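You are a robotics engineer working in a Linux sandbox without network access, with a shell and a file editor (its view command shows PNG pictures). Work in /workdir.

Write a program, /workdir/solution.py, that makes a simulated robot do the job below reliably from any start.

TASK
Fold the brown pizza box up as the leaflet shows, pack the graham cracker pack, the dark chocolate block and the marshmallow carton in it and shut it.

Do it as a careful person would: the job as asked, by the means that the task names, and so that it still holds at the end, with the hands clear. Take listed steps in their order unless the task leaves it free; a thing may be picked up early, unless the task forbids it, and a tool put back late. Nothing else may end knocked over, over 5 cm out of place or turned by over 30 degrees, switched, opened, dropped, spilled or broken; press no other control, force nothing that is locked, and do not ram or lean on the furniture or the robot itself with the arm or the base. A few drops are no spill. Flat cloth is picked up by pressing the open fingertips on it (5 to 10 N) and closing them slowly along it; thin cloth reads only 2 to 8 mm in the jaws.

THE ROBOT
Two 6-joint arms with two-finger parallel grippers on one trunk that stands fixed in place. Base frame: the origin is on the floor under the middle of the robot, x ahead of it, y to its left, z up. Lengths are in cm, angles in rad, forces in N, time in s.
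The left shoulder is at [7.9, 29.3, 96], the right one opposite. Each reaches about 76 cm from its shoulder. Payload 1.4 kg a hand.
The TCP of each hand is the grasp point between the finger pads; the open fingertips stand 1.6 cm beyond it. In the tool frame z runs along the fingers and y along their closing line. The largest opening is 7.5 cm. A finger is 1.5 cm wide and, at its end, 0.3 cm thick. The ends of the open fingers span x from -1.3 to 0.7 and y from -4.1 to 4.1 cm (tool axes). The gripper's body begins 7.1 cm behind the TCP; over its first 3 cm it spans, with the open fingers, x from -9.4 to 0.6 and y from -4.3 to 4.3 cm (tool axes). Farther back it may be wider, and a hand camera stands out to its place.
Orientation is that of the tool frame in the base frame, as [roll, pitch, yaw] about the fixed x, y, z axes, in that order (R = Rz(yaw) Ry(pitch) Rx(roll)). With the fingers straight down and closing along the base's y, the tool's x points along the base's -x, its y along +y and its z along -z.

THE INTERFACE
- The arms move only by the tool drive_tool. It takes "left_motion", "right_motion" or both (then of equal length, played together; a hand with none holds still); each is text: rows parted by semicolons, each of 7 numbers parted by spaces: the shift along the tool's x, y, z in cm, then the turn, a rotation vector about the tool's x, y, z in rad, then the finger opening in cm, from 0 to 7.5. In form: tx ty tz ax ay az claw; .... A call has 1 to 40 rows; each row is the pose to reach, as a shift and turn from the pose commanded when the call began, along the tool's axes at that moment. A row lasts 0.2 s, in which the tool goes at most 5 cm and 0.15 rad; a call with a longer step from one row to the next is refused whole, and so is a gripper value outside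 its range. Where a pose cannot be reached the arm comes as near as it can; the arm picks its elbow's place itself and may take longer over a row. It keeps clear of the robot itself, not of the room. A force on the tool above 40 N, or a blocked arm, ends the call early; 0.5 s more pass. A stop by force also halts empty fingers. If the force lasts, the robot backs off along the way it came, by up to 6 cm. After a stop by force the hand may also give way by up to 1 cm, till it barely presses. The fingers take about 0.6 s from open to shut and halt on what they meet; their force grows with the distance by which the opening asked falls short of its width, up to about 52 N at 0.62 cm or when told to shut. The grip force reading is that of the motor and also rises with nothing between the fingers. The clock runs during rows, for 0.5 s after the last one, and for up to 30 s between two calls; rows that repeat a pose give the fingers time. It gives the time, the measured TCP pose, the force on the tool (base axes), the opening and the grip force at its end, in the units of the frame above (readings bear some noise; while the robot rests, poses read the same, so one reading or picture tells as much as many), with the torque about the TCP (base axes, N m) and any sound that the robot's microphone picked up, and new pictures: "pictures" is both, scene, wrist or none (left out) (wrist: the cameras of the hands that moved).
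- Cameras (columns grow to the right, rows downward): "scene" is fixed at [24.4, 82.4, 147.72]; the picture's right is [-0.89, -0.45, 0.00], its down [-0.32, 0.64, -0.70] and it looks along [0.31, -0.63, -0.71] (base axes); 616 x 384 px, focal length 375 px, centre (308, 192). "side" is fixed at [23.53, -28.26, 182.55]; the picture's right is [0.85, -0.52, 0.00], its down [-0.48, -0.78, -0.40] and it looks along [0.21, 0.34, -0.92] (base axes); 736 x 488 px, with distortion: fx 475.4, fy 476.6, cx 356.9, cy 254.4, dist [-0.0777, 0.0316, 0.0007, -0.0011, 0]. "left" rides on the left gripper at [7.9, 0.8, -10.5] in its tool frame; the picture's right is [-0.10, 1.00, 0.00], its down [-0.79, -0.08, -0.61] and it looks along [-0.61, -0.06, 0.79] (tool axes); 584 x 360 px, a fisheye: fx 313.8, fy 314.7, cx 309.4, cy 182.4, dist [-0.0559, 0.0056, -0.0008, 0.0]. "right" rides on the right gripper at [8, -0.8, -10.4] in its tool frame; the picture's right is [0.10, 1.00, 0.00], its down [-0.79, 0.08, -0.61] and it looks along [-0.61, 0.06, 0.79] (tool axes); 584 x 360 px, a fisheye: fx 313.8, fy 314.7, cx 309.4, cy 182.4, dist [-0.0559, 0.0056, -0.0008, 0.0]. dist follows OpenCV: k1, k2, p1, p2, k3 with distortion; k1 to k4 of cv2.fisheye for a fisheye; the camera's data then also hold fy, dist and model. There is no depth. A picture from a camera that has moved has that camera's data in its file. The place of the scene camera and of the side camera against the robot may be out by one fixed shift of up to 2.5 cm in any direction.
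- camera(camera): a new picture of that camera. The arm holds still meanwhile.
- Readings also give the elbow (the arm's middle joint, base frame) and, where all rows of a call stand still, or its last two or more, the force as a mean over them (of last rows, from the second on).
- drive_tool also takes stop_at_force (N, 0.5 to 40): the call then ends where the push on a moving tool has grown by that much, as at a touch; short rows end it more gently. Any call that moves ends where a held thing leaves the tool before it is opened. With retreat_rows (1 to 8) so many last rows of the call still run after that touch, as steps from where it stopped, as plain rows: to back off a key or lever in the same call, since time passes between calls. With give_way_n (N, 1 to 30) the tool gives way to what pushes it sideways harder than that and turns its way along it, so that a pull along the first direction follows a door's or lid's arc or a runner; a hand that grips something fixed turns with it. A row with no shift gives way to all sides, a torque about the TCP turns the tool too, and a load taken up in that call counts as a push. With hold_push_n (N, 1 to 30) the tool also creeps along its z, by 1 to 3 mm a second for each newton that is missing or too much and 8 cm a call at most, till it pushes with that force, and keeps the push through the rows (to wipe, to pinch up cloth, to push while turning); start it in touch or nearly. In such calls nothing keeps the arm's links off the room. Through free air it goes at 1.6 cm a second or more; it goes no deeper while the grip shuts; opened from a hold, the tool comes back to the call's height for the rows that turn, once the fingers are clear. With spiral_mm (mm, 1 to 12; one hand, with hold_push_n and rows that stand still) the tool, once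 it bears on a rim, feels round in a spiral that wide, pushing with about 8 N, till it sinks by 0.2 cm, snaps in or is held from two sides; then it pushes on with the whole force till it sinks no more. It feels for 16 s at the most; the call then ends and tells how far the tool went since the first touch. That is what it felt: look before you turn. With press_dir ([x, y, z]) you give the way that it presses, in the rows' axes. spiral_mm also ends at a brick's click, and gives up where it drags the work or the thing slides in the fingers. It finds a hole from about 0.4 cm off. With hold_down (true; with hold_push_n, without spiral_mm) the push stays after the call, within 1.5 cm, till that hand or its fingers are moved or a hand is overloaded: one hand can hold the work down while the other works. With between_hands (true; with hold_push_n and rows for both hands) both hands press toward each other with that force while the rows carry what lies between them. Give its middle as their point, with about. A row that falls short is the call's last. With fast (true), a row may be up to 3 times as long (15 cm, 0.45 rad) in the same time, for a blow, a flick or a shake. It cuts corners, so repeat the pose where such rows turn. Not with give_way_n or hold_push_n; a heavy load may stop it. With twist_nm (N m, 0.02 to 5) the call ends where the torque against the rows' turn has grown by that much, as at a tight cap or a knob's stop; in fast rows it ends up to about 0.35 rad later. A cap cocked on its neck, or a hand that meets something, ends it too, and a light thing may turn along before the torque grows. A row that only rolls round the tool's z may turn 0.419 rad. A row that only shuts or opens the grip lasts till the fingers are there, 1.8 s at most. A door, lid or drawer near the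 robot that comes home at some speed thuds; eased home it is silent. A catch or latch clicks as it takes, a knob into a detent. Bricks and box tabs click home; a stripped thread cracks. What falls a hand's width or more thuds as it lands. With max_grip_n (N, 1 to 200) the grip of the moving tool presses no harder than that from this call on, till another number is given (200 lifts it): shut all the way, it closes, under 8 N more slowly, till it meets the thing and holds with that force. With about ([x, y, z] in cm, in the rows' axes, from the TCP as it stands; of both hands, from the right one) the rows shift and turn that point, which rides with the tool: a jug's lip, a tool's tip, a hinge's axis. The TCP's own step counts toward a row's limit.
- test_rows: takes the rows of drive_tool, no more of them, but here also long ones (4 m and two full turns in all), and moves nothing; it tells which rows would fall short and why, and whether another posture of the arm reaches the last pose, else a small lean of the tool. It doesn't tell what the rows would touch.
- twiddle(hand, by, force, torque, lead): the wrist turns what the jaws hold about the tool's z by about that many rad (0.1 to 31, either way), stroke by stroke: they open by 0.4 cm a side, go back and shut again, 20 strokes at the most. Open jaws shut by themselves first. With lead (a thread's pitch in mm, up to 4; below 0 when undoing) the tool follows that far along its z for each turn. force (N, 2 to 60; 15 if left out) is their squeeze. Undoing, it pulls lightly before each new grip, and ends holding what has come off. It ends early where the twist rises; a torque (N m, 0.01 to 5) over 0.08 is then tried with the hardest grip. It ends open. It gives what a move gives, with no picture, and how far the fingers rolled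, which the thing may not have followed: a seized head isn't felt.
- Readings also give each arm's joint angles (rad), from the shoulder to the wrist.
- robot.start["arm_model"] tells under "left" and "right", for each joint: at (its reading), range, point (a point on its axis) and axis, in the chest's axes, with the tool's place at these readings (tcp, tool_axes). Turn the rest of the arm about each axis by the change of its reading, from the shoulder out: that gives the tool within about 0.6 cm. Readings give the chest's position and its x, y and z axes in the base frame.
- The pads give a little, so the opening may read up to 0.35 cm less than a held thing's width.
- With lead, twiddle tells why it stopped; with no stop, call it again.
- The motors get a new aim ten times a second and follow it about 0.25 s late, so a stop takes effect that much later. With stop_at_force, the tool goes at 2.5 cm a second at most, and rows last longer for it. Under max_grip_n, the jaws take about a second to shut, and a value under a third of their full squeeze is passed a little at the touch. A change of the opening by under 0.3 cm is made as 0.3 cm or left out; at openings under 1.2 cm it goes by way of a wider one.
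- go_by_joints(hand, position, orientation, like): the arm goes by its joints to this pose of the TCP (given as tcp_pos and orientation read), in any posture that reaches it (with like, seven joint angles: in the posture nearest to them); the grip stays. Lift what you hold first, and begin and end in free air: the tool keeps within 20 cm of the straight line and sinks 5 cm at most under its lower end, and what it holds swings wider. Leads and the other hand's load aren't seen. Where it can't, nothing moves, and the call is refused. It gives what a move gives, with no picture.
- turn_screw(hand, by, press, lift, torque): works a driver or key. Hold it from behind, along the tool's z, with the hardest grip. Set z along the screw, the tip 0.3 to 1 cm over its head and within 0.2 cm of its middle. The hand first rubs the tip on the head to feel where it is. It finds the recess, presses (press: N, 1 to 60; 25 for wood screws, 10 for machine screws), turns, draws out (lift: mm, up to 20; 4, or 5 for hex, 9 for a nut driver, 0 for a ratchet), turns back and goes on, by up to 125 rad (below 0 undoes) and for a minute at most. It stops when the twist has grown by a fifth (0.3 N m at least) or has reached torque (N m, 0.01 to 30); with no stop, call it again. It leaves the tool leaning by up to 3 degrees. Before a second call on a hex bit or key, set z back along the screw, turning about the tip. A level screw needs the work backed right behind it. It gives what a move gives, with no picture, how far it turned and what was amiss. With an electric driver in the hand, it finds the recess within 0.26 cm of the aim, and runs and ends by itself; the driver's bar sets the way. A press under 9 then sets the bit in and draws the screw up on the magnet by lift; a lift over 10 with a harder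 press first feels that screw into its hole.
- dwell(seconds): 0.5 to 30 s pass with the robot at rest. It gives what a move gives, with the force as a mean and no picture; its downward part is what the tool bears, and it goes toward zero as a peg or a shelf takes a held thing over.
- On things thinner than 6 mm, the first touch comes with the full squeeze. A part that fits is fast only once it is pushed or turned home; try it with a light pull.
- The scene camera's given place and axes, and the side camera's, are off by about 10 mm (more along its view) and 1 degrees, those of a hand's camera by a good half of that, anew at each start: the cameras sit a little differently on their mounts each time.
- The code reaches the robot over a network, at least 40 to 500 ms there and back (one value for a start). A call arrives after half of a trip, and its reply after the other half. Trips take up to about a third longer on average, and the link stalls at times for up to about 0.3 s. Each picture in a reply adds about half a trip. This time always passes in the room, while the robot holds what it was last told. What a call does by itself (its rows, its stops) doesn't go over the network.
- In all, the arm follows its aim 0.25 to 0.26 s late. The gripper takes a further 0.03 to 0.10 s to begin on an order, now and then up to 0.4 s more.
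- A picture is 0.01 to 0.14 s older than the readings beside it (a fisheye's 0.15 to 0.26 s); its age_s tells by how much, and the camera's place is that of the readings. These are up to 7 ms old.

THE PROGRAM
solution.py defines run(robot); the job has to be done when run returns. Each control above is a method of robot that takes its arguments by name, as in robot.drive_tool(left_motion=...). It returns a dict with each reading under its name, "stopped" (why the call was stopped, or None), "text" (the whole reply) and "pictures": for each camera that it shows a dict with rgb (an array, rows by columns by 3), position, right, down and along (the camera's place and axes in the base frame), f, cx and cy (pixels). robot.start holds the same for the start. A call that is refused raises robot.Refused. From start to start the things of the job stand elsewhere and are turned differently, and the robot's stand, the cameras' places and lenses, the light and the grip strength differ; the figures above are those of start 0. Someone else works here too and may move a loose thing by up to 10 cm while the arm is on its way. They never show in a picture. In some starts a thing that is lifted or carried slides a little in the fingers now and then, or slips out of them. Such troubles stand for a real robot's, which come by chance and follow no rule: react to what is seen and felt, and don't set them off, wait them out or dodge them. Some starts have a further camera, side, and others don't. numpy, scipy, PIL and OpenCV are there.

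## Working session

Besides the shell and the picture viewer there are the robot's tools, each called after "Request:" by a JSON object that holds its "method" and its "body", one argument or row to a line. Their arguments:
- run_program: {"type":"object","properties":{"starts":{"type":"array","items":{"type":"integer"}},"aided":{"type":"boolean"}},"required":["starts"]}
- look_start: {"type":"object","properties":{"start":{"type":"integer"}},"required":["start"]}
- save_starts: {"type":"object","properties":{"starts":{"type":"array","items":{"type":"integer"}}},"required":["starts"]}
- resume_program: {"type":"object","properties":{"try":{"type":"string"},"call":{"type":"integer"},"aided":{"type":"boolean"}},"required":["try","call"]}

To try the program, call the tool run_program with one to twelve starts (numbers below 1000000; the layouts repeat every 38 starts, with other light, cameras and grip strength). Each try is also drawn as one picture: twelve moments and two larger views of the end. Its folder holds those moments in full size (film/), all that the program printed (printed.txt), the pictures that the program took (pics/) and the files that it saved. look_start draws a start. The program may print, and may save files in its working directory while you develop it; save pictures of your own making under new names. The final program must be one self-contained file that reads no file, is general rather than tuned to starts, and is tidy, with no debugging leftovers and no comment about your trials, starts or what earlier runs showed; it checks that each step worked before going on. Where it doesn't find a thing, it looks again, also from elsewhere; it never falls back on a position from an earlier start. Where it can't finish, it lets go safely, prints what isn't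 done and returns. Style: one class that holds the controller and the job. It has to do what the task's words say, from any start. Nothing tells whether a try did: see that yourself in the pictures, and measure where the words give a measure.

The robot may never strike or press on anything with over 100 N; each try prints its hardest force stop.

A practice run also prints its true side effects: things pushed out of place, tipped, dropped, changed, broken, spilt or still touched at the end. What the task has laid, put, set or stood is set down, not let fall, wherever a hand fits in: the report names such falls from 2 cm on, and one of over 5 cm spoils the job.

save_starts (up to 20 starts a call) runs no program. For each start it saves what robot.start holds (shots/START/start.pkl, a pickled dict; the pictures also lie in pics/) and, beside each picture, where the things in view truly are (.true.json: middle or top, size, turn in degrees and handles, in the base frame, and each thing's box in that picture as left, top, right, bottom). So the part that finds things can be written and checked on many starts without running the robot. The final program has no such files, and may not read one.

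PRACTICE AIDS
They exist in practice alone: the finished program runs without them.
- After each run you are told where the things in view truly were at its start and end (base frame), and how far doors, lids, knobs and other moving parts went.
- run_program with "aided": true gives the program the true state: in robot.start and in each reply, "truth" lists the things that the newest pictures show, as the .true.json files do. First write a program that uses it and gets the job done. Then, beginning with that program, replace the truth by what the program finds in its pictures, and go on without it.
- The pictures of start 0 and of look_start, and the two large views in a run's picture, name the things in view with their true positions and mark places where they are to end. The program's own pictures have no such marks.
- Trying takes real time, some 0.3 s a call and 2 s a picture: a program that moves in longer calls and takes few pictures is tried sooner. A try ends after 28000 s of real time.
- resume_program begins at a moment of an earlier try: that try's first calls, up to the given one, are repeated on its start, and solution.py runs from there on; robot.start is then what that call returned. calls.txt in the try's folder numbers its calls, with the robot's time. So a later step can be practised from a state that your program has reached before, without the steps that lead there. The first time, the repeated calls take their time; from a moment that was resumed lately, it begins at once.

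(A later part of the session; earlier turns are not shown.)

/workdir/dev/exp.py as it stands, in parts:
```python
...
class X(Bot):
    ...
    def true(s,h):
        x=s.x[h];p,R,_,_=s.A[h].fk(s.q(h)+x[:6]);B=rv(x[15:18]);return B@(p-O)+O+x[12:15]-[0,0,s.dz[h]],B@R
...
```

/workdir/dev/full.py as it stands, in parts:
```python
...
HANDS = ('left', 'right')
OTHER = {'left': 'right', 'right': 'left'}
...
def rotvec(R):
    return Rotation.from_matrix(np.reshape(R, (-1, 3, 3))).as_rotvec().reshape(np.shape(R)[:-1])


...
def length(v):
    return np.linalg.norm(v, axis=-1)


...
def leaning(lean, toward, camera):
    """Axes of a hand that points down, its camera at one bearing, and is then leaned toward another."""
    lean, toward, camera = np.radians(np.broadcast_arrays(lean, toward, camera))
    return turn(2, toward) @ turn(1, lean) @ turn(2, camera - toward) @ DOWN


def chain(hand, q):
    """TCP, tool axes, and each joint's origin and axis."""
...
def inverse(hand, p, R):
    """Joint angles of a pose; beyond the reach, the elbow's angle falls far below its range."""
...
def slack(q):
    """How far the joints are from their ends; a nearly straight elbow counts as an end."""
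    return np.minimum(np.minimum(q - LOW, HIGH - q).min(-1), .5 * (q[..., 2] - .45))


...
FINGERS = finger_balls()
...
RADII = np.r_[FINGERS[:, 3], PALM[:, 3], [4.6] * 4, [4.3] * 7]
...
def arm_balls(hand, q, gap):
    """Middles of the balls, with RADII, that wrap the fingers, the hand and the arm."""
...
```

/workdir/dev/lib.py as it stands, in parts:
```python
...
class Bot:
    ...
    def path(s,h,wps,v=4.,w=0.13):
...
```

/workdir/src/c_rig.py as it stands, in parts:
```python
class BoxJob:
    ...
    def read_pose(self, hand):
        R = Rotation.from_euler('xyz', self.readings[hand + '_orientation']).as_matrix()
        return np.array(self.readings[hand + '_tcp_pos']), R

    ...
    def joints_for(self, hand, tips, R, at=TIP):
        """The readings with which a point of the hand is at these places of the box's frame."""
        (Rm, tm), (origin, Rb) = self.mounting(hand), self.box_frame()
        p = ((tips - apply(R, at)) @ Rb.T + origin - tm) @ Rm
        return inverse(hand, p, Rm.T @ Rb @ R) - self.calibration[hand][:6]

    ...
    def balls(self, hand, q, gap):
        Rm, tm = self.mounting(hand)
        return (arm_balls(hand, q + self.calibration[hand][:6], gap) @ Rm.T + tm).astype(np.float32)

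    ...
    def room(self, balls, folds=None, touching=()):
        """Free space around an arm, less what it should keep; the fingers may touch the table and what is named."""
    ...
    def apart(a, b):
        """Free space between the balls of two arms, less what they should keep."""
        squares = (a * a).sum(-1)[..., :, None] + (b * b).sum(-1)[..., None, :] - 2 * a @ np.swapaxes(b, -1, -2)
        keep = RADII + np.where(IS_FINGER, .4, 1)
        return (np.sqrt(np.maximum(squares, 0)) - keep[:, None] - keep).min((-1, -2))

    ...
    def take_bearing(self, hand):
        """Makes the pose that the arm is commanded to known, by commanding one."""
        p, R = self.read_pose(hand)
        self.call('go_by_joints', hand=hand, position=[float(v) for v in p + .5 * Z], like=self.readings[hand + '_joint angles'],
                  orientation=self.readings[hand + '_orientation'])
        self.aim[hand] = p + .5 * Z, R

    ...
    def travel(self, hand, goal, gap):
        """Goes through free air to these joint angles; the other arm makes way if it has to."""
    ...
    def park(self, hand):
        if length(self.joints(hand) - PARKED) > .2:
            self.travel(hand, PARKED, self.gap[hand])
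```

```bash
cd /workdir; cat dev/vis.py dev/t12.py; ls view | head -50; ls start0/pics; cat shots/37/pics/000_scene.true.json | head -c 3000
```

```text
from lib import *
from cam import project
from scipy.optimize import least_squares
from scipy.ndimage import map_coordinates
HALF=.15
def mir(P): return [(-x,y) for x,y in P][::-1]
def flipy(P): return [(x,-y) for x,y in P][::-1]
SIDE=[(8.65,-8.82),(14.15,-8.82),(14.15,8.82),(8.65,8.82)]
EAR=[(8.95,8.82),(14.0,8.82),(14.0,12.9),(13.1,14.7),(8.95,14.7)]
WING=[(8.17,15.3),(9.3,15.75),(10.9,17.1),(12.2,18.9),(12.95,20.6),(12.95,29.7),(8.17,31.4)]
PANELS={
 'base':(None,(0,0),(1,0),[(-8.65,-9.15),(8.65,-9.15),(8.65,9.15),(-8.65,9.15)]),
 'ls':('base',(-8.65,0),(0,1),mir(SIDE)),'rs':('base',(8.65,0),(0,-1),SIDE),
 'lfe':('ls',(0,-8.82),(-1,0),mir(flipy(EAR))),'rfe':('rs',(0,-8.82),(-1,0),flipy(EAR)),
 'lbe':('ls',(0,8.82),(1,0),mir(EAR)),'rbe':('rs',(0,8.82),(1,0),EAR),
 'fw':('base',(0,-9.15),(-1,0),[(-8.75,-14.66),(8.75,-14.66),(8.75,-9.15),(-8.75,-9.15)]),
 'wt':('fw',(0,-14.66),(-1,0),[(-8.3,-15.34),(8.3,-15.34),(8.3,-14.66),(-8.3,-14.66)]),
 'iw':('wt',(0,-15.34),(-1,0),[(-8.2,-20.75),(8.2,-20.75),(8.3,-15.34),(-8.3,-15.34)]),
 'bw':('base',(0,9.16),(1,0),[(-8.75,9.16),(8.75,9.16),(8.75,14.67),(-8.75,14.67)]),
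 'l':('bw',(0,14.67),(1,0),[(-8.3,14.67),(8.3,14.67),(8.3,32.0),(-8.3,32.0)]),
 'llw':('l',(-8.17,0),(0,1),mir(WING)),'rlw':('l',(8.17,0),(0,-1),WING),
 'lf':('l',(0,32.0),(1,0),[(-7.7,32.0),(7.7,32.0),(6.6,36.8),(-6.6,36.8)])}
def frames(ang):
    F={}
    for n,(par,pv,ax,_) in PANELS.items():
        if par is None: F[n]=(np.eye(3),np.array([0,0,HALF]));continue
        R=rv(np.r_[ax,0]*np.radians(ang.get(n,0)));p=np.r_[pv,0.];R0,t0=F[par]
        F[n]=(R0@R,t0+R0@(p-R@p))
    return F
def samples(step=.5):
    S=[]
    for n,(_,_,_,poly) in PANELS.items():
        P=np.array(poly,float)
        for k,(a,b) in enumerate(zip(P,np.roll(P,-1,0))):
            L=np.linalg.norm(b-a);d=(b-a)/L;m=max(1,int(L/step))
            for t in (np.arange(m)+.5)/m: S.append((n,k,*(a+(b-a)*t),d[1],-d[0]))
    return S
S=samples();SN=np.array([s[0] for s in S]);SK=np.array([s[1] for s in S]);SP=np.array([s[2:4] for s in S]);SO=np.array([s[4:6] for s in S])
def inside(poly,Q,m=0.):
    P=np.array(poly,float);D=np.roll(P,-1,0)-P;N=np.c_[D[:,1],-D[:,0]];N/=np.linalg.norm(N,axis=1)[:,None]
    return (Q@N.T-(P*N).sum(1)).max(-1)<m
FREE=~np.any([inside(p[3],SP+.6*SO,.1) for p in PANELS.values()],0)
def moved(cam,x,about=None):
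    R=rv(x[3:6]);c=dict(cam);p=np.asarray(cam['position'])
    c['position']=p+x[:3] if about is None else about+R@(p-about)+x[:3]
    for k in('right','down','along'): c[k]=R@cam[k]
    return c
def feats(rgb):
    f=cv2.GaussianBlur(rgb.astype(np.float32),(0,0),.7)
    return np.log(f[...,0]+12),(f[...,0]-f[...,2])/(f.sum(-1)+20)
def fit_flat(cam,c,Rb,widths=(45,30,16,8,4,3),verbose=False):
    L,C=feats(cam['rgb']);H,Wd=L.shape
    P=c+np.c_[SP[FREE],np.full(FREE.sum(),.3)]@Rb.T;O=np.c_[SO[FREE],np.zeros(FREE.sum())]@Rb.T
    T=np.cross([0,0,1.],O);x=np.zeros(6);about=np.asarray(cam['position'])+cam['along']*14
    for w in widths:
        cm=moved(cam,x,about);uv=project(cm,P);t=project(cm,P+.05*T)-uv;t/=np.linalg.norm(t,axis=1)[:,None]
        n=np.c_[t[:,1],-t[:,0]];n*=np.sign(((project(cm,P+.05*O)-uv)*n).sum(1))[:,None]
        s=np.arange(-w-5,w+5.01,.5);G=uv[:,None]+s[None,:,None]*n[:,None]
        sm=lambda I:np.mean([map_coordinates(I,[G[...,1]+k*t[:,1:2],G[...,0]+k*t[:,0:1]],order=1,cval=np.nan) for k in(-1.5,0,1.5)],0)
        l,ch=sm(L),sm(C);i=np.arange(10,len(s)-10)
        g=np.nan_to_num((l[:,i-2]-l[:,i+2])*(ch[:,i-6]>.07)*(ch[:,i+10]<-.03)*(ch[:,i-10]>.07))
        k=g.argmax(1).clip(1,len(i)-2);r=np.arange(len(k));a,b_,c_=g[r,k-1],g[r,k],g[r,k+1]
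        ok=(b_>.1)&(a>0)&(c_>0)&((P-cm['position'])@cm['along']>3)
        off=s[i][k]+.25*np.clip((a-c_)/np.minimum(a-2*b_+c_,-1e-6),-1,1)
        tgt=uv+off[:,None]*n
        f=lambda x:np.r_[((project(moved(cam,x,about),P[ok])-tgt[ok])*n[ok]).sum(1)/max(.5,w/8),x[:3]/2,x[3:]/.1]
        sol=least_squares(f,x,loss='cauchy',x_scale=[1,1,1,.05,.05,.05]);x=sol.x
    res=np.full(len(P),np.nan);res[ok]=sol.fun[:-6]*.5
    return moved(cam,x,about),res,tgt,np.linalg.inv(sol.jac.T@sol.jac)
def apexes(cam,guess,r=34):
    f=cv2.GaussianBlur(cam['rgb'].astype(np.float32),(0,0),.6).max(-1);out=[]
    for u,v in guess.astype(int):
        w=f[v-r:v+r+14,u-r:u+r];w=cv2.resize(w,None,fx=4,fy=4,interpolation=cv2.INTER_CUBIC)
        th,_=cv2.threshold(w.clip(0,255).astype(np.uint8),0,255,cv2.THRESH_OTSU)
        n,lab,st,_=cv2.connectedComponentsWithStats((w<th).astype(np.uint8))
        k=[i for i in range(1,n) if st[i,1]+st[i,3]==w.shape[0] and st[i,1]>4]
        if not k: out.append([np.nan]*2);continue
        m=lab==max(k,key=lambda i:st[i,4]);top=np.argmax(m.sum(1)>=8)
        out.append([u-r+(np.nonzero(m[top+6])[0].mean()+.5)/4-.5,v-r+(top+.5)/4-.5])
    return np.array(out)
def overlay(cam,c,Rb,ang,sc=1,col=(255,0,0),im=None):
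    if im is None: im=cv2.resize(cam['rgb'],None,fx=sc,fy=sc,interpolation=cv2.INTER_CUBIC)
    F=frames(ang)
    for n in PANELS:
        R,t=F[n];P=c+(np.c_[SP[SN==n],np.zeros((SN==n).sum())]@R.T+t)@Rb.T
        P=P[(P-cam['position'])@cam['along']>1]
        for u in project(cam,P)*sc+(sc-1)/2:
            if np.abs(u).max()<1e4: cv2.circle(im,tuple(np.round(u).astype(int)),1 if sc>1 else 0,col,-1)
    return im
def edges(ang,eye):
    F=frames(ang);P=np.zeros((len(SN),3));O=P.copy();T=P.copy()
    for n,(R,t) in F.items():
        m=SN==n;side=np.sign((eye-(R@np.r_[SP[m].mean(0),0]+t))@R[:,2])
        P[m]=np.c_[SP[m],np.full(m.sum(),side*HALF)]@R.T+t;O[m]=SO[m]@R[:,:2].T;T[m]=np.cross(R[:,2],O[m])
    vis=np.ones(len(P),bool)
    for n,(R,t) in F.items():
        a=(eye-t)@R;b=(P-t)@R;s=a[2]/(a[2]-b[:,2]+1e-9);Q=a[:2]+s[:,None]*(b[:,:2]-a[:2])
        vis&=~((SN!=n)&(s>0)&(s<.99)&inside(PANELS[n][3],Q,.1))
    return P,O,T,vis
def fit_cam(cam,c,Rb,ang,widths=(30,16,8,4,3),prior=(1,.03)):
    L,C=feats(cam['rgb']);x=np.zeros(6);about=np.asarray(cam['position'])+cam['along']*14
    P,O,T,vis=edges(ang,(cam['position']-c)@Rb);P=c+P[vis]@Rb.T;O=O[vis]@Rb.T;T=T[vis]@Rb.T
    for w in widths:
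        cm=moved(cam,x,about);uv=project(cm,P);t=project(cm,P+.05*T)-uv;t/=np.linalg.norm(t,axis=1)[:,None]
        n=np.c_[t[:,1],-t[:,0]];n*=np.sign(((project(cm,P+.05*O)-uv)*n).sum(1))[:,None]
        s=np.arange(-w-5,w+5.01,.5);G=uv[:,None]+s[None,:,None]*n[:,None]
        sm=lambda I:np.mean([map_coordinates(I,[G[...,1]+k*t[:,1:2],G[...,0]+k*t[:,0:1]],order=1,cval=np.nan) for k in(-1.5,0,1.5)],0)
        l,ch=sm(L),sm(C);i=np.arange(10,len(s)-10)
        g=np.nan_to_num((l[:,i-2]-l[:,i+2])*(ch[:,i-6]>.07)*(ch[:,i+10]<-.03)*(ch[:,i-10]>.07))
        k=g.argmax(1).clip(1,len(i)-2);r=np.arange(len(k));a,b_,c_=g[r,k-1],g[r,k],g[r,k+1]
        ok=(b_>.1)&(a>0)&(c_>0)&((P-cm['position'])@cm['along']>3)&FREE[vis]
        off=s[i][k]+.25*np.clip((a-c_)/np.minimum(a-2*b_+c_,-1e-6),-1,1)
        tgt=uv+off[:,None]*n
        f=lambda x:np.r_[((project(moved(cam,x,about),P[ok])-tgt[ok])*n[ok]).sum(1)/max(1.,w/4),x[:3]/prior[0],x[3:]/prior[1]]
        sol=least_squares(f,x,loss='cauchy',x_scale=[1,1,1,.05,.05,.05]);x=sol.x
    return moved(cam,x,about),ok.sum(),np.median(np.abs(sol.fun))
import sys; sys.path.insert(0,'dev')
from exp0 import *
import glob
data,st=pickle.load(open('dev/cal37.pkl','rb'))
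out,st2=pickle.load(open('runs/012_start37/out.pkl','rb'))
print('rgb' in data[0]['cam'])
t=st2['truth'][0];c=np.array([*t['centre'][:2],74.]);Rb=Rz(t['yaw'])
P0=c+np.c_[SP[FREE],np.full(FREE.sum(),.3)]@Rb.T;O0=np.c_[SO[FREE],np.zeros(FREE.sum())]@Rb.T;T0=np.cross([0,0,1.],O0)
def measure(cam,w):
    L,C=feats(cam['rgb']);P,O,T=P0,O0,T0
    uv=project(cam,P);t=project(cam,P+.05*T)-uv;t/=np.linalg.norm(t,axis=1)[:,None]
    n=np.c_[t[:,1],-t[:,0]];n*=np.sign(((project(cam,P+.05*O)-uv)*n).sum(1))[:,None]
    s=np.arange(-w-5,w+5.01,.5);G=uv[:,None]+s[None,:,None]*n[:,None]
    sm=lambda I:np.mean([map_coordinates(I,[G[...,1]+k*t[:,1:2],G[...,0]+k*t[:,0:1]],order=1,cval=np.nan) for k in(-1.5,0,1.5)],0)
    l,ch=sm(L),sm(C);i=np.arange(10,len(s)-10)
    g=np.nan_to_num((l[:,i-2]-l[:,i+2])*(ch[:,i-6]>.07)*(ch[:,i+10]<-.03)*(ch[:,i-10]>.07))
    k=g.argmax(1).clip(1,len(i)-2);r=np.arange(len(k));a,b_,c_=g[r,k-1],g[r,k],g[r,k+1]
    ok=(b_>.1)&(a>0)&(c_>0)&((P-cam['position'])@cam['along']>3)&(((cam['position']-P)*O).sum(1)<0)
    off=s[i][k]+.25*np.clip((a-c_)/np.minimum(a-2*b_+c_,-1e-6),-1,1)
    return P[ok],(uv+off[:,None]*n)[ok],n[ok]
def grav(A,q):
    p,R,P,Ax=A.fk(q);ms=[(1.3,(P[1]+P[2])/2,2),(.9,(P[2]+P[3])/2,3),(.4,P[3],3),(.4,P[4],5),(.8,p+R@[-4,0,-12],6)]
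    return np.array([sum(np.cross(x-P[j],[0,0,-m*.098])@Ax[j] for m,x,k in ms if j<k) for j in range(6)])
CAL={}
for h in('left','right'):
  A=Arm(st['arm_model'][h]);D=[d for d in data if d['h']==h]+([o for o in out][::2] if h=='left' else [])
  qm=np.mean([d['q'] for d in D],0)
  for d in D: d['G']=grav(A,d['q']);d['fk']=A.fk(d['q'])
  def camof(d,x):
    q=d['q'];dq=x[:6]+x[18:24]*d['G']+x[24:30]*(q-qm)+x[30:36]*(q-qm)**2
    p0,R0,_,_=d['fk'];p1,R1,_,_=A.fk(q+dq);cam=d['cam'];p,R=d['pose'];dR=R1@R0.T;Rt=dR@R;pt=p+p1-p0
    cm=dict(cam);cm['position']=rv(x[15:18])@(pt+Rt@(R.T@(cam['position']-p)+x[6:9])-[6,0,96])+[6,0,96]+x[12:15]
    for k in('right','down','along'): cm[k]=rv(x[15:18])@Rt@rv(x[9:12])@R.T@cam[k]
    return cm
  def sig(level): return np.r_[[.05]*6,[1]*3,[.02]*3,[1 if level>0 else 1e-4]*3,[.02 if level>1 else 1e-6]*3,[.01 if level>2 else 1e-6]*6,[.05 if level>3 else 1e-6]*6,[.05 if level>4 else 1e-6]*6]
  x=np.zeros(36);G=[d for d in D if 'cm' in d and d['n']>90 and d['mad']<.3]
  f=lambda x:np.r_[np.concatenate([np.r_[camof(d,x)['position']-d['cm']['position'],20*(camof(d,x)['along']-d['cm']['along']),20*(camof(d,x)['right']-d['cm']['right'])] for d in G])/.3,x/sig(1)]
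  x=least_squares(f,x,x_scale=sig(1),loss='soft_l1').x
  AP=[d for d in D if 'ap' in d and np.isfinite(d['ap']).all()]
  def apres(x):
    r=[]
    for d in AP:
      p,R=d['pose'];cam=d['cam'];cm=dict(cam);cm['position']=R.T@(cam['position']-p)+x[6:9]
      for k in('right','down','along'): cm[k]=rv(x[9:12])@R.T@cam[k]
      r.append((project(cm,[[.7,-d['g']/2-.15,1.6],[.7,d['g']/2+.15,1.6]])-d['ap']).ravel())
    return np.array(r)
  for level,w in((1,16),(3,8),(2,6),(2,4)):
    M=[measure(camof(d,x),w) for d in D];S=sig(level)
    f=lambda z:np.r_[np.concatenate([((project(camof(d,z*S),m[0])-m[1])*m[2]).sum(1) for d,m in zip(D,M)])/4.,apres(z*S).ravel()/3,z]
    sol=least_squares(f,np.clip(x/S,-3,3),loss='soft_l1',max_nfev=8);x=sol.x*S;r=4*sol.fun[:-36-4*len(AP)]
    print(h,level,len(r),'rms %.2f mad %.2f'%(r.std(),np.median(np.abs(r))*1.48),'dq',np.degrees(x[:6]),'m',x[6:9],np.degrees(x[9:12]),'b',x[12:15],np.degrees(x[15:18]),'sag',np.degrees(x[18:24]),'lin',x[24:30]*100,x[30:36]*100,flush=True)
  print(np.c_[[d['g'] for d in AP],apres(x)][:8]);CAL[h]=x
pickle.dump(CAL,open('dev/x37.pkl','wb'))
a.png
b.png
blank.png
000_left.json
000_left.png
000_right.json
000_right.png
000_scene.json
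000_scene.png
000_side.json
000_side.png
{"time_s": 0.0, "things": [{"name": "brown pizza box", "centre": [46.6, 2.2, 74.1], "size": [17.3, 18.3, 0.3], "yaw": 2.0, "tilt": 0, "foot_top_z": [74.0, 74.3], "box": [216, 177, 341, 251]}, {"name": "graham cracker pack", "centre": [22.1, -27.0, 75.1], "size": [12.5, 5.4, 2.2], "yaw": -92.0, "tilt": 0, "foot_top_z": [74.0, 76.2], "box": [432, 166, 473, 201]}, {"name": "brown pizza box inside", "top": [46.6, 2.4, 74.3], "size": [14.6, 14.6], "yaw": 2.0}, {"name": "dark chocolate block", "centre": [40.6, -22.0, 74.8], "size": [11.0, 3.8, 1.7], "yaw": -162.0, "tilt": 0, "foot_top_z": [74.0, 75.7], "box": [346, 157, 365, 174]}, {"name": "marshmallow carton", "centre": [40.9, -37.2, 75.3], "size": [12.0, 3.8, 2.6], "yaw": -142.0, "tilt": 0, "foot_top_z": [74.0, 76.6], "box": [415, 132, 433, 148]}, {"name": "brown pizza box left side", "centre": [35.2, 1.8, 74.1], "moves": "turns", "axis": [-0.03, 1.0, 0.0], "pivot": [38.0, 1.9, 74.1], "now": -0.0, "shut_open": [90.0, 0.0], "box": [284, 205, 362, 263]}, {"name": "brown pizza box left front ear", "centre": [35.6, -9.9, 74.1], "handles": [[36.8, -12.1, 74.1]], "moves": "turns", "axis": [-1.0, -0.03, 0.0], "pivot": [35.4, -7.0, 74.1], "now": -0.0, "shut_open": [90.0, 0.0], "box": [342, 192, 364, 213]}, {"name": "brown pizza box left back ear", "centre": [34.9, 13.6, 74.1], "handles": [[35.9, 15.9, 74.1]], "moves": "turns", "axis": [1.0, 0.03, 0.0], "pivot": [34.9, 10.7, 74.1], "now": 0.0, "shut_open": [90.0, 0.0], "box": [264, 250, 307, 279]}, {"name": "brown pizza box front wall", "centre": [47.0, -9.7, 74.1], "moves": "turns", "axis": [-1.0, -0.03, 0.0], "pivot": [46.9, -7.0, 74.1], "now": -0.0, "shut_open": [90.0, 0.0], "box": [276, 166, 356, 204]}, {"name": "brown pizza box wall top",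 "centre": [47.1, -12.8, 74.1], "moves": "turns", "axis": [-1.0, -0.03, 0.0], "pivot": [47.1, -12.5, 74.1], "now": -0.0, "shut_open": [90.0, 0.0], "box": [293, 165, 356, 191]}, {"name": "brown pizza box inner wall", "centre": [47.2, -15.9, 74.1], "handles": [[47.2, -17.8, 74.1]], "moves": "turns", "axis": [-1.0, -0.03, 0.0], "pivot": [47.1, -13.2, 74.1], "now": -0.0, "shut_open": [90.0, 0.0], "box": [295, 156, 364, 191]}, {"name": "brown pizza box back wall", "centre": [46.3, 14.1, 74.1], "moves": "turns", "axis": [1.0, 0.03, 0.0], "pivot": [46.4, 11.3, 74.1], "now": -0.0, "shut_open": [90.0, 0.0], "box": [194, 216, 283, 268]}, {"name": "brown pizza box left lid wing", "centre": [35.6, 25.5, 74.1], "handles": [[33.8, 26.8, 74.1]], "moves": "turns", "axis": [-0.03, 1.0, 0.0], "pivot": [37.8, 25.3, 74.1], "now": 0.0, "shut_open": [90.0, 0.0], "box": [189, 268, 264, 333]}, {"name": "brown pizza box right side", "centre": [58.1, 2.5, 74.1], "moves": "turns", "axis": [0.03, -1.0, 0.0], "pivot": [55.3, 2.4, 74.1], "now": -0.0, "shut_open": [90.0, 0.0], "box": [197, 169, 274, 216]}, {"name": "brown pizza box right front ear", "centre": [58.4, -9.2, 74.1], "handles": [[58.0, -11.5, 74.1]], "moves": "turns", "axis": [-1.0, -0.03
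```

View /workdir/shots/37/pics/000_side.png

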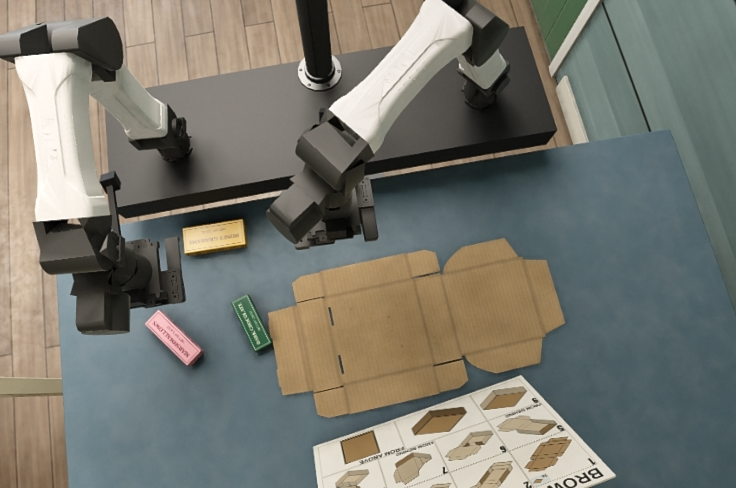

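```bash
cd /workdir; python3 -c "
import json
for t in json.load(open('shots/37/pics/000_scene.true.json'))['things']:
    print(t['name'],{k:v for k,v in t.items() if k in('handles','shut_open','pivot','centre','size','top')})
"; cat runs/043*/printed.txt | cut -c1-600 | head -20; ls runs | tail -5; ls shots/37/pics
```

```text
brown pizza box {'centre': [46.6, 2.2, 74.1], 'size': [17.3, 18.3, 0.3]}
graham cracker pack {'centre': [22.1, -27.0, 75.1], 'size': [12.5, 5.4, 2.2]}
brown pizza box inside {'top': [46.6, 2.4, 74.3], 'size': [14.6, 14.6]}
dark chocolate block {'centre': [40.6, -22.0, 74.8], 'size': [11.0, 3.8, 1.7]}
marshmallow carton {'centre': [40.9, -37.2, 75.3], 'size': [12.0, 3.8, 2.6]}
brown pizza box left side {'centre': [35.2, 1.8, 74.1], 'pivot': [38.0, 1.9, 74.1], 'shut_open': [90.0, 0.0]}
brown pizza box left front ear {'centre': [35.6, -9.9, 74.1], 'handles': [[36.8, -12.1, 74.1]], 'pivot': [35.4, -7.0, 74.1], 'shut_open': [90.0, 0.0]}
brown pizza box left back ear {'centre': [34.9, 13.6, 74.1], 'handles': [[35.9, 15.9, 74.1]], 'pivot': [34.9, 10.7, 74.1], 'shut_open': [90.0, 0.0]}
brown pizza box front wall {'centre': [47.0, -9.7, 74.1], 'pivot': [46.9, -7.0, 74.1], 'shut_open': [90.0, 0.0]}
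brown pizza box wall top {'centre': [47.1, -12.8, 74.1], 'pivot': [47.1, -12.5, 74.1], 'shut_open': [90.0, 0.0]}
brown pizza box inner wall {'centre': [47.2, -15.9, 74.1], 'handles': [[47.2, -17.8, 74.1]], 'pivot': [47.1, -13.2, 74.1], 'shut_open': [90.0, 0.0]}
brown pizza box back wall {'centre': [46.3, 14.1, 74.1], 'pivot': [46.4, 11.3, 74.1], 'shut_open': [90.0, 0.0]}
brown pizza box left lid wing {'centre': [35.6, 25.5, 74.1], 'handles': [[33.8, 26.8, 74.1]], 'pivot': [37.8, 25.3, 74.1], 'shut_open': [90.0, 0.0]}
brown pizza box right side {'centre': [58.1, 2.5, 74.1], 'pivot': [55.3, 2.4, 74.1], 'shut_open': [90.0, 0.0]}
brown pizza box right front ear {'centre': [58.4, -9.2, 74.1], 'handles': [[58.0, -11.5, 74.1]], 'pivot': [58.4, -6.3, 74.1], 'shut_open': [90.0, 0.0]}
brown pizza box lid {'centre': [46.0, 25.5, 74.1], 'pivot': [46.2, 16.8, 74.1], 'shut_open': [90.0, 0.0]}
Traceback (most recent call last):
  File "solution.py", line 9, in run
    b.raise_flap('far side',0,[(-1,0,0),(-3,0,.2),(-2,-4,.5),(-2,4,.5)]);b.sync()
    ~~~~~~~~~~~~^^^^^^^^^^^^^^^^^^^^^^^^^^^^^^^^^^^^^^^^^^^^^^^^^^^^^^^^
  File "/workdir/dev/full.py", line 649, in raise_flap
    self.withdraw(OTHER[hand])
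    ~~~~~~~~~~~~~^^^^^^^^^^^^^
  File "/workdir/dev/full.py", line 527, in withdraw
    self.move(hand, [tip + .8 * Z, np.r_[tip[:2], max(height, tip[2] + 2)]], R, self.gap[hand])
    ~~~~~~~~~^^^^^^^^^^^^^^^^^^^^^^^^^^^^^^^^^^^^^^^^^^^^^^^^^^^^^^^^^^^^^^^^^^^^^^^^^^^^^^^^^^
  File "/workdir/dev/full.py", line 470, in move
    self.drive(hand, np.clip(self.leading(hand, q, self.yielding(hand, q, force, at)), LOW, HIGH), gap, speed, **options)
    ~~~~~~~~~~^^^^^^^^^^^^^^^^^^^^^^^^^^^^^^^^^^^^^^^^^^^^^^^^^^^^^^^^^^^^^^^^^^^^^^^^^^^^^^^^^^^^^^^^^^^^^^^^^^^^^^^^^^^
  File "/workdir/dev/aid.py", line 37, in drive
    try: BoxJob.drive(s,h,q,*a,**k)
         ~~~~~~~~~~~~^^^^^^^^^^^^^^
039_start37
040_start37
041_start37
042_start37
043_start37
000_left.json
000_left.png
000_left.true.json
000_right.json
000_right.png
000_right.true.json
000_scene.json
000_scene.png
000_scene.true.json
000_side.json
000_side.png
000_side.true.json
```

```bash
cd /workdir; grep -n ">>" runs/043*/log.txt | cut -c1-400 | tail -5; grep -h "meet the other" runs/*/log.txt | cut -c1-400 | head -5
cat > solution.py <<'E'
import sys,time
sys.path.insert(0,'/workdir/dev')
from aid import *
def run(robot):
    b=BoxJob(robot);sys.stdout=open('log.txt','w',buffering=1)
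    b.box=np.array([40.,0,0]);rng=np.random.default_rng(0);out=[]
    def sample(h):
        while 1:
            R=leaning(rng.uniform(0,55),rng.uniform(0,360),rng.uniform(0,360));tip=np.r_[rng.uniform(-12,12,2),rng.uniform(1,10)]
            q=b.joints_for(h,tip,R)
            if slack(q)>.15 and b.room(b.balls(h,q,0))>0: return q
    def rows(h,q,gap):
        p0,R0=b.read_pose(h);p,R=chain(h,q)[:2]
        return ' '.join(f'{v:.4f}' for v in (*(p-p0)@R0,*rotvec(R0.T@R),gap))
    t=time.time()
    while len(out)<12:
        ql,qr=sample('left'),sample('right');a=b.apart(b.balls('left',ql,0),b.balls('right',qr,0))
        if not -3<a<5: continue
        try: r=robot.test_rows(left_motion=rows('left',ql,0),right_motion=rows('right',qr,0))['text']
        except robot.Refused as e: r='REF '+str(e)
        out.append((ql,qr,a,r));print('%.1f'%a,r[:700].replace('\n',' / '))
    print(time.time()-t)
E
```

```text
28:   >> right hand out of reach, approached as far as the arm can: row 8 (row 8: the arm would meet the other arm; short by 0.4 cm and 0.0 rad)
   >> left hand out of reach, approached as far as the arm can: row 4 (row 4: the arm would meet the other arm; short by 0.4 cm and 0.0 rad)
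   >> left hand out of reach, approached as far as the arm can: row 2 (row 2: the arm would meet the other arm; short by 0.4 cm and 0.0 rad)
   >> left hand out of reach, approached as far as the arm can: row 2 (row 2: the arm would meet the other arm; short by 0.4 cm and 0.0 rad)
   >> right hand out of reach, approached as far as the arm can: row 16 (row 16: the arm would meet the other arm; short by 0.4 cm and 0.0 rad)
   >> right hand out of reach, approached as far as the arm can: row 3 (row 3: the arm would meet the other arm; short by 1.0 cm and 0.017 rad)
```

Request:
{"method": "run_program", "body": {
  "starts": [37]
}}

```text
start 37: the program ran to its end; ended at 3 s after 12 calls; force stops 0; side effects: none; picture: runs/044_start37/film.png
truly, at the start (base frame, cm): brown pizza box middle [46.6, 2.2, 74.1], turned 2.0 degrees; graham cracker pack middle [22.1, -27.0, 75.1], turned -92.0 degrees; brown pizza box inside top [46.6, 2.4, 74.3], turned 2.0 degrees; dark chocolate block middle [40.6, -22.0, 74.8], turned -162.0 degrees; marshmallow carton middle [40.9, -37.2, 75.3], turned -142.0 degrees; brown pizza box left side middle [35.2, 1.8, 74.1], turned to -0.0 degrees (shut 90.0, open 0.0); brown pizza box left front ear middle [35.6, -9.9, 74.1], turned to -0.0 degrees (shut 90.0, open 0.0); brown pizza box left back ear middle [34.9, 13.6, 74.1], turned to 0.0 degrees (shut 90.0, open 0.0); brown pizza box front wall middle [47.0, -9.7, 74.1], turned to -0.0 degrees (shut 90.0, open 0.0); brown pizza box wall top middle [47.1, -12.8, 74.1], turned to -0.0 degrees (shut 90.0, open 0.0); brown pizza box inner wall middle [47.2, -15.9, 74.1], turned to -0.0 degrees (shut 90.0, open 0.0); brown pizza box back wall middle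 [46.3, 14.1, 74.1], turned to -0.0 degrees (shut 90.0, open 0.0); brown pizza box left lid wing middle [35.6, 25.5, 74.1], turned to 0.0 degrees (shut 90.0, open 0.0); brown pizza box right side middle [58.1, 2.5, 74.1], turned to -0.0 degrees (shut 90.0, open 0.0); brown pizza box right front ear middle [58.4, -9.2, 74.1], turned to -0.0 degrees (shut 90.0, open 0.0); brown pizza box lid middle [46.0, 25.5, 74.1], turned to 0.0 degrees (shut 90.0, open 0.0)
truly, at the end (base frame, cm): brown pizza box middle [46.6, 2.2, 74.1], turned 2.0 degrees; graham cracker pack middle [22.1, -27.0, 75.1], turned -92.0 degrees; brown pizza box inside top [46.6, 2.4, 74.3], turned 2.0 degrees; dark chocolate block middle [40.6, -22.0, 74.8], turned -162.0 degrees; marshmallow carton middle [40.9, -37.2, 75.3], turned -142.0 degrees; brown pizza box left side middle [35.2, 1.8, 74.1], turned to -0.0 degrees (shut 90.0, open 0.0); brown pizza box left front ear middle [35.6, -9.9, 74.1], turned to -0.0 degrees (shut 90.0, open 0.0); brown pizza box left back ear middle [34.9, 13.6, 74.1], turned to 0.0 degrees (shut 90.0, open 0.0); brown pizza box front wall middle [47.0, -9.7, 74.1], turned to -0.0 degrees (shut 90.0, open 0.0); brown pizza box wall top middle [47.1, -12.8, 74.1], turned to -0.0 degrees (shut 90.0, open 0.0); brown pizza box inner wall middle [47.2, -15.9, 74.1], turned to -0.0 degrees (shut 90.0, open 0.0); brown pizza box back wall middle [46.3, 14.1, 74.1], turned to -0.0 degrees (shut 90.0, open 0.0); brown pizza box left lid wing middle [35.6, 25.5, 74.1], turned to 0.0 degrees (shut 90.0, open 0.0); brown pizza box right side middle [58.1, 2.5, 74.1], turned to -0.0 degrees (shut 90.0, open 0.0); brown pizza box right front ear middle [58.4, -9.2, 74.1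], turned to -0.0 degrees (shut 90.0, open 0.0); brown pizza box lid middle [46.0, 25.5, 74.1], turned to 0.0 degrees (shut 90.0, open 0.0)
truly, parts that move: brown pizza box left side turns from 90 (shut) to 0 (open) degrees: -0 at the start, -0 to -0 on the way, -0 at the end; brown pizza box left front ear turns from 90 (shut) to 0 (open) degrees: -0 at the start, -0 to -0 on the way, -0 at the end; brown pizza box left back ear turns from 90 (shut) to 0 (open) degrees: 0 at the start, 0 to 0 on the way, 0 at the end; brown pizza box front wall turns from 90 (shut) to 0 (open) degrees: -0 at the start, -0 to -0 on the way, -0 at the end; brown pizza box wall top turns from 90 (shut) to 0 (open) degrees: -0 at the start, -0 to -0 on the way, -0 at the end; brown pizza box inner wall turns from 90 (shut) to 0 (open) degrees: -0 at the start, -0 to -0 on the way, -0 at the end; brown pizza box back wall turns from 90 (shut) to 0 (open) degrees: -0 at the start, -0 to -0 on the way, -0 at the end; brown pizza box left lid wing turns from 90 (shut) to 0 (open) degrees: 0 at the start, 0 to 0 on the way, 0 at the end
```

```bash
cd /workdir; cat $(ls -d runs/* | tail -1)/log.txt | cut -c1-600
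```

```text
-0.0 every row is in reach
3.5 every row is in reach
-1.1 every row is in reach
1.0 every row is in reach
4.3 left hand would fall short: row 1 (row 1: the arm would meet the other arm; short by 14.1 cm and 0.75 rad; another posture of the arm reaches the last pose) / right hand would fall short: row 1 (row 1: the arm would meet the other arm; short by 28.3 cm and 1.85 rad; no clear posture reaches the last pose from here; it does with the tool turned by [-0.209, 0.0, -0.175] rad about the base axes)
-0.7 right hand would fall short: row 1 (row 1: the arm would meet the other arm; short by 14.4 cm and 0.419 rad; no clear posture reaches the last pose from here)
-2.7 left hand would fall short: row 1 (row 1: the arm would meet the other arm; short by 0.5 cm and 0.035 rad; another posture of the arm reaches the last pose)
-0.9 every row is in reach
-1.6 every row is in reach
4.3 left hand would fall short: row 1 (row 1: the arm would meet the other arm; short by 13.1 cm and 0.942 rad; another posture of the arm reaches the last pose) / right hand would fall short: row 1 (row 1: the arm would meet the other arm; short by 15.9 cm and 0.96 rad; no clear posture reaches the last pose from here; it does with the tool turned by [0.0, -0.262, -0.035] rad about the base axes)
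2.1 every row is in reach
3.7 every row is in reach
2.9321250915527344
```

```bash
cd /workdir; cat > solution.py <<'E'
import sys,time
sys.path.insert(0,'/workdir/dev')
from aid import *
def run(robot):
    b=BoxJob(robot);sys.stdout=open('log.txt','w',buffering=1)
    b.box=np.array([38.,0,0]);rng=np.random.default_rng(1);out=[]
    def sample(h,z=(6,12)):
        while 1:
            R=leaning(rng.uniform(0,55),rng.uniform(0,360),rng.uniform(0,360));tip=np.r_[rng.uniform(-10,10,2),rng.uniform(*z)]
            q=b.joints_for(h,tip,R)
            if slack(q)>.15 and b.room(b.balls(h,q,0))>0: return q
    def row(h,q,gap):
        p0,R0=b.aim[h];p,R=chain(h,q)[:2]
        return ' '.join(f'{v:.4f}' for v in (*(p-p0)@R0,*rotvec(R0.T@R),gap))
    for h in HANDS: b.take_bearing(h)
    for k in range(24):
        h=HANDS[k//12];o=OTHER[h]
        try:
            b.park(o);b.travel(h,sample(h),0 if k%2 else 5)
        except Trouble as e: print(e);continue
        qs=inverse(h,*b.aim[h]);still=b.balls(h,qs,b.gap[h]);n=0
        for tries in range(400):
            q=sample(o,(2,14));path=np.linspace(inverse(o,*b.aim[o]),q,40);a=b.apart(b.balls(o,path,b.gap[o]),still)
            if not -5<a.min()<2 or b.room(b.balls(o,path,b.gap[o])).min()<0: continue
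            r=robot.test_rows(**{o+'_motion':'; '.join(row(o,x,b.gap[o]) for x in path)})['text']
            out.append((h,qs,b.gap[h],path,b.gap[o],r));n+=1
            if k==0 and n<5: print(a.round(1),r[:300])
            if n>=25: break
    pickle.dump(out,open('pairs.pkl','wb'))
E
```

```text
(no output)
```

Request:
{"method": "run_program", "body": {
  "starts": [37]
}}

```text
start 37: the program ran to its end; ended at 252 s after 624 calls; force stops 0; side effects: none; picture: runs/045_start37/film.png
truly, at the start (base frame, cm): brown pizza box middle [46.6, 2.2, 74.1], turned 2.0 degrees; graham cracker pack middle [22.1, -27.0, 75.1], turned -92.0 degrees; brown pizza box inside top [46.6, 2.4, 74.3], turned 2.0 degrees; dark chocolate block middle [40.6, -22.0, 74.8], turned -162.0 degrees; marshmallow carton middle [40.9, -37.2, 75.3], turned -142.0 degrees; brown pizza box left side middle [35.2, 1.8, 74.1], turned to -0.0 degrees (shut 90.0, open 0.0); brown pizza box left front ear middle [35.6, -9.9, 74.1], turned to -0.0 degrees (shut 90.0, open 0.0); brown pizza box left back ear middle [34.9, 13.6, 74.1], turned to 0.0 degrees (shut 90.0, open 0.0); brown pizza box front wall middle [47.0, -9.7, 74.1], turned to -0.0 degrees (shut 90.0, open 0.0); brown pizza box wall top middle [47.1, -12.8, 74.1], turned to -0.0 degrees (shut 90.0, open 0.0); brown pizza box inner wall middle [47.2, -15.9, 74.1], turned to -0.0 degrees (shut 90.0, open 0.0); brown pizza box back wall middle [46.3, 14.1, 74.1], turned to -0.0 degrees (shut 90.0, open 0.0); brown pizza box left lid wing middle [35.6, 25.5, 74.1], turned to 0.0 degrees (shut 90.0, open 0.0); brown pizza box right side middle [58.1, 2.5, 74.1], turned to -0.0 degrees (shut 90.0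, open 0.0); brown pizza box right front ear middle [58.4, -9.2, 74.1], turned to -0.0 degrees (shut 90.0, open 0.0); brown pizza box lid middle [46.0, 25.5, 74.1], turned to 0.0 degrees (shut 90.0, open 0.0)
truly, at the end (base frame, cm): brown pizza box middle [46.6, 2.2, 74.1], turned 2.0 degrees; graham cracker pack middle [22.1, -27.0, 75.1], turned -92.0 degrees; brown pizza box inside top [46.6, 2.4, 74.3], turned 2.0 degrees; dark chocolate block middle [40.6, -22.0, 74.8], turned -162.0 degrees; marshmallow carton middle [40.9, -37.2, 75.3], turned -142.0 degrees; brown pizza box left side middle [35.2, 1.8, 74.1], turned to -0.0 degrees (shut 90.0, open 0.0); brown pizza box left back ear middle [34.9, 13.6, 74.1], turned to 0.0 degrees (shut 90.0, open 0.0); brown pizza box back wall middle [46.3, 14.1, 74.1], turned to -0.0 degrees (shut 90.0, open 0.0); brown pizza box left front ear middle [35.6, -9.9, 74.1], turned to -0.0 degrees (shut 90.0, open 0.0); brown pizza box front wall middle [47.0, -9.7, 74.1], turned to -0.0 degrees (shut 90.0, open 0.0); brown pizza box left lid wing middle [35.6, 25.5, 74.1], turned to 0.0 degrees (shut 90.0, open 0.0); brown pizza box wall top middle [47.1, -12.8, 74.1], turned to -0.0 degrees (shut 90.0, open 0.0); brown pizza box lid middle [46.0, 25.5, 74.1], turned to 0.0 degrees (shut 90.0, open 0.0); brown pizza box right side middle [58.1, 2.5, 74.1], turned to -0.0 degrees (shut 90.0, open 0.0); brown pizza box right back ear middle [57.7, 14.3, 74.1], turned to 0.0 degrees (shut 90.0, open 0.0); brown pizza box inner wall middle [47.2, -15.9, 74.1], turned to -0.0 degrees (shut 90.0, open 0.0)
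truly, parts that move: brown pizza box left side turns from 90 (shut) to 0 (open) degrees: -0 at the start, -0 to -0 on the way, -0 at the end; brown pizza box left front ear turns from 90 (shut) to 0 (open) degrees: -0 at the start, -0 to -0 on the way, -0 at the end; brown pizza box left back ear turns from 90 (shut) to 0 (open) degrees: 0 at the start, 0 to 0 on the way, 0 at the end; brown pizza box front wall turns from 90 (shut) to 0 (open) degrees: -0 at the start, -0 to -0 on the way, -0 at the end; brown pizza box wall top turns from 90 (shut) to 0 (open) degrees: -0 at the start, -0 to -0 on the way, -0 at the end; brown pizza box inner wall turns from 90 (shut) to 0 (open) degrees: -0 at the start, -0 to -0 on the way, -0 at the end; brown pizza box back wall turns from 90 (shut) to 0 (open) degrees: -0 at the start, -0 to -0 on the way, -0 at the end; brown pizza box left lid wing turns from 90 (shut) to 0 (open) degrees: 0 at the start, 0 to 0 on the way, 0 at the end
```

```bash
cd /workdir; cat $(ls -d runs/* | tail -1)/log.txt | cut -c1-600
```

```text
[28.9 28.8 28.5 27.9 27.3 26.6 26.  25.3 24.6 23.9 23.2 22.4 21.7 20.9 20.1 19.3 18.5 17.6 16.8 15.9 15.1 14.2 13.3 12.4 11.5 10.6  9.7  8.8  8.   7.1  6.3  5.5  4.8  4.2  3.5  2.9  2.4  1.6  0.8
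  0.1] every row is in reach
[28.9 28.8 28.4 27.8 27.2 26.4 25.7 24.9 24.2 23.4 22.6 21.7 20.9 20.1 19.2 18.3 17.4 16.5 15.6 14.7 13.8 12.9 12.  11.1 10.2  9.4  8.5  7.7  6.9  6.1  5.4  4.8  4.2  3.2  2.2  1.3  0.4 -0.4 -1.2
 -2.2] right hand would fall short: row 39, 40 (row 39: the arm would meet the other arm; short by 1.1 cm and 0.035 rad; no clear posture reaches the last pose from here; it does with the tool turned by [-0.087, 0.244, 0.035] rad about the base axes)
[28.9 28.8 28.  27.  26.  25.  23.9 22.8 21.7 20.6 19.5 18.3 17.2 16.  14.9 13.7 12.6 11.5 10.4  9.4  8.4  7.2  5.9  4.5  3.2  1.9  0.7 -0.4 -1.4 -2.2 -2.9 -3.2 -3.2 -2.9 -3.2 -3.8 -4.  -4.4 -4.3
 -3.7] right hand would fall short: row 30, 31, 32, 33, 34, 35, 36, 37, 38, 39, 40 (row 30: the arm would meet the other arm; short by 1.4 cm and 0.052 rad; no clear posture reaches the last pose from here; it does with the tool turned by [0.122, -0.209, -0.087] rad about the base axes)
[28.9 28.8 28.1 27.3 26.5 25.7 24.8 24.  23.1 22.2 21.3 20.4 19.5 18.5 17.6 16.6 15.7 14.7 13.6 12.6 11.6 10.5  9.5  8.5  7.5  6.5  5.5  4.6  3.7  2.8  2.1  1.5  1.   0.6 -0.3 -1.3 -2.1 -2.6 -3.2
 -4.3] right hand would fall short: row 38, 39, 40 (row 38: the arm would meet the other arm; short by 1.7 cm and 0.052 rad; no clear posture reaches the last pose from here; it does with the tool turned by [0.209, 0.157, 0.017] rad about the base axes)
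```

```bash
cd /workdir; cat > dev/t23.py <<'E'
import sys;sys.path.insert(0,'dev')
from aid import *
D=pickle.load(open('runs/045_start37/pairs.pkl','rb'))
part=np.r_[['fing']*len(FINGERS),['palm']*6,['motor','mount','cam'],['upper']*4,['wrist']+['fore']*4,['flange','fl2']]
def gaps(h,qs,g,q,go):
    a=arm_balls(h,qs,g);b=arm_balls(OTHER[h],q,go)
    return length(a[:,None]-b[None])-RADII[:,None]-RADII
hit=[];free=[]
for h,qs,g,path,go,r in D:
    m=re.search(r'\(row (\d+): the arm would meet the other arm; short by ([\d.]+) cm',r)
    if m:
        k=int(m[1])-1
        if k==0: continue
        step=length(chain(OTHER[h],path[k])[0]-chain(OTHER[h],path[k-1])[0]);t=np.clip(1-float(m[2])/step,0,1)
        q=path[k-1]+t*(path[k]-path[k-1]);hit.append((h,qs,g,q,go,path[k]));free+= [(h,qs,g,x,go) for x in path[max(0,k-4):k]]
    elif 'every' in r: free+=[(h,qs,g,x,go) for x in path[-12::3]]
print(len(D),len(hit),len(free))
from collections import defaultdict
S=defaultdict(list)
for x in hit:
    G=gaps(*x[:5]);i,j=np.unravel_index(G.argmin(),G.shape);S[tuple(sorted((part[i],part[j])))].append(G.min())
for k,v in sorted(S.items(),key=lambda kv:-max(kv[1])): print(k,len(v),np.percentile(v,[0,50,90,100]).round(1))
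pickle.dump((hit,free),open('dev/pairs.pkl','wb'))
E
python3 dev/t23.py
```

```text
596 297 2384
(np.str_('fl2'), np.str_('palm')) 49 [-1.6  0.6  2.4  3.6]
(np.str_('fing'), np.str_('fl2')) 11 [0.7 2.  2.4 3.5]
(np.str_('fore'), np.str_('wrist')) 17 [-1.  -0.4  2.6  3.2]
(np.str_('cam'), np.str_('palm')) 21 [-2.7 -0.8  0.9  2.8]
(np.str_('fl2'), np.str_('fore')) 11 [-0.   0.9  2.   2.6]
(np.str_('fing'), np.str_('palm')) 21 [-2.3 -0.7  1.1  2.1]
(np.str_('fl2'), np.str_('flange')) 11 [-0.4 -0.   1.9  2. ]
(np.str_('fl2'), np.str_('wrist')) 20 [0.7 1.4 1.6 1.8]
(np.str_('upper'), np.str_('wrist')) 6 [0.4 1.1 1.7 1.8]
(np.str_('palm'), np.str_('palm')) 18 [-2.3 -0.3  1.2  1.7]
(np.str_('mount'), np.str_('palm')) 5 [-0.4  0.7  1.1  1.2]
(np.str_('cam'), np.str_('motor')) 3 [-2.6 -2.1  0.5  1.2]
(np.str_('palm'), np.str_('wrist')) 1 [0.9 0.9 0.9 0.9]
(np.str_('fing'), np.str_('fing')) 7 [-1.1 -0.3  0.8  0.9]
(np.str_('fl2'), np.str_('fl2')) 13 [-0.5  0.2  0.7  0.8]
(np.str_('cam'), np.str_('fl2')) 61 [-2.6 -0.4  0.5  0.7]
(np.str_('flange'), np.str_('palm')) 1 [0.4 0.4 0.4 0.4]
(np.str_('fore'), np.str_('fore')) 5 [-1.5 -0.3 -0.   0.1]
(np.str_('cam'), np.str_('fing')) 7 [-2.  -0.5 -0.1  0. ]
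(np.str_('fl2'), np.str_('motor')) 1 [-0.1 -0.1 -0.1 -0.1]
(np.str_('cam'), np.str_('wrist')) 3 [-0.8 -0.6 -0.6 -0.6]
(np.str_('fl2'), np.str_('mount')) 2 [-0.8 -0.8 -0.8 -0.8]
(np.str_('cam'), np.str_('cam')) 2 [-1.2 -1.  -0.9 -0.9]
(np.str_('cam'), np.str_('flange')) 1 [-1.9 -1.9 -1.9 -1.9]
```

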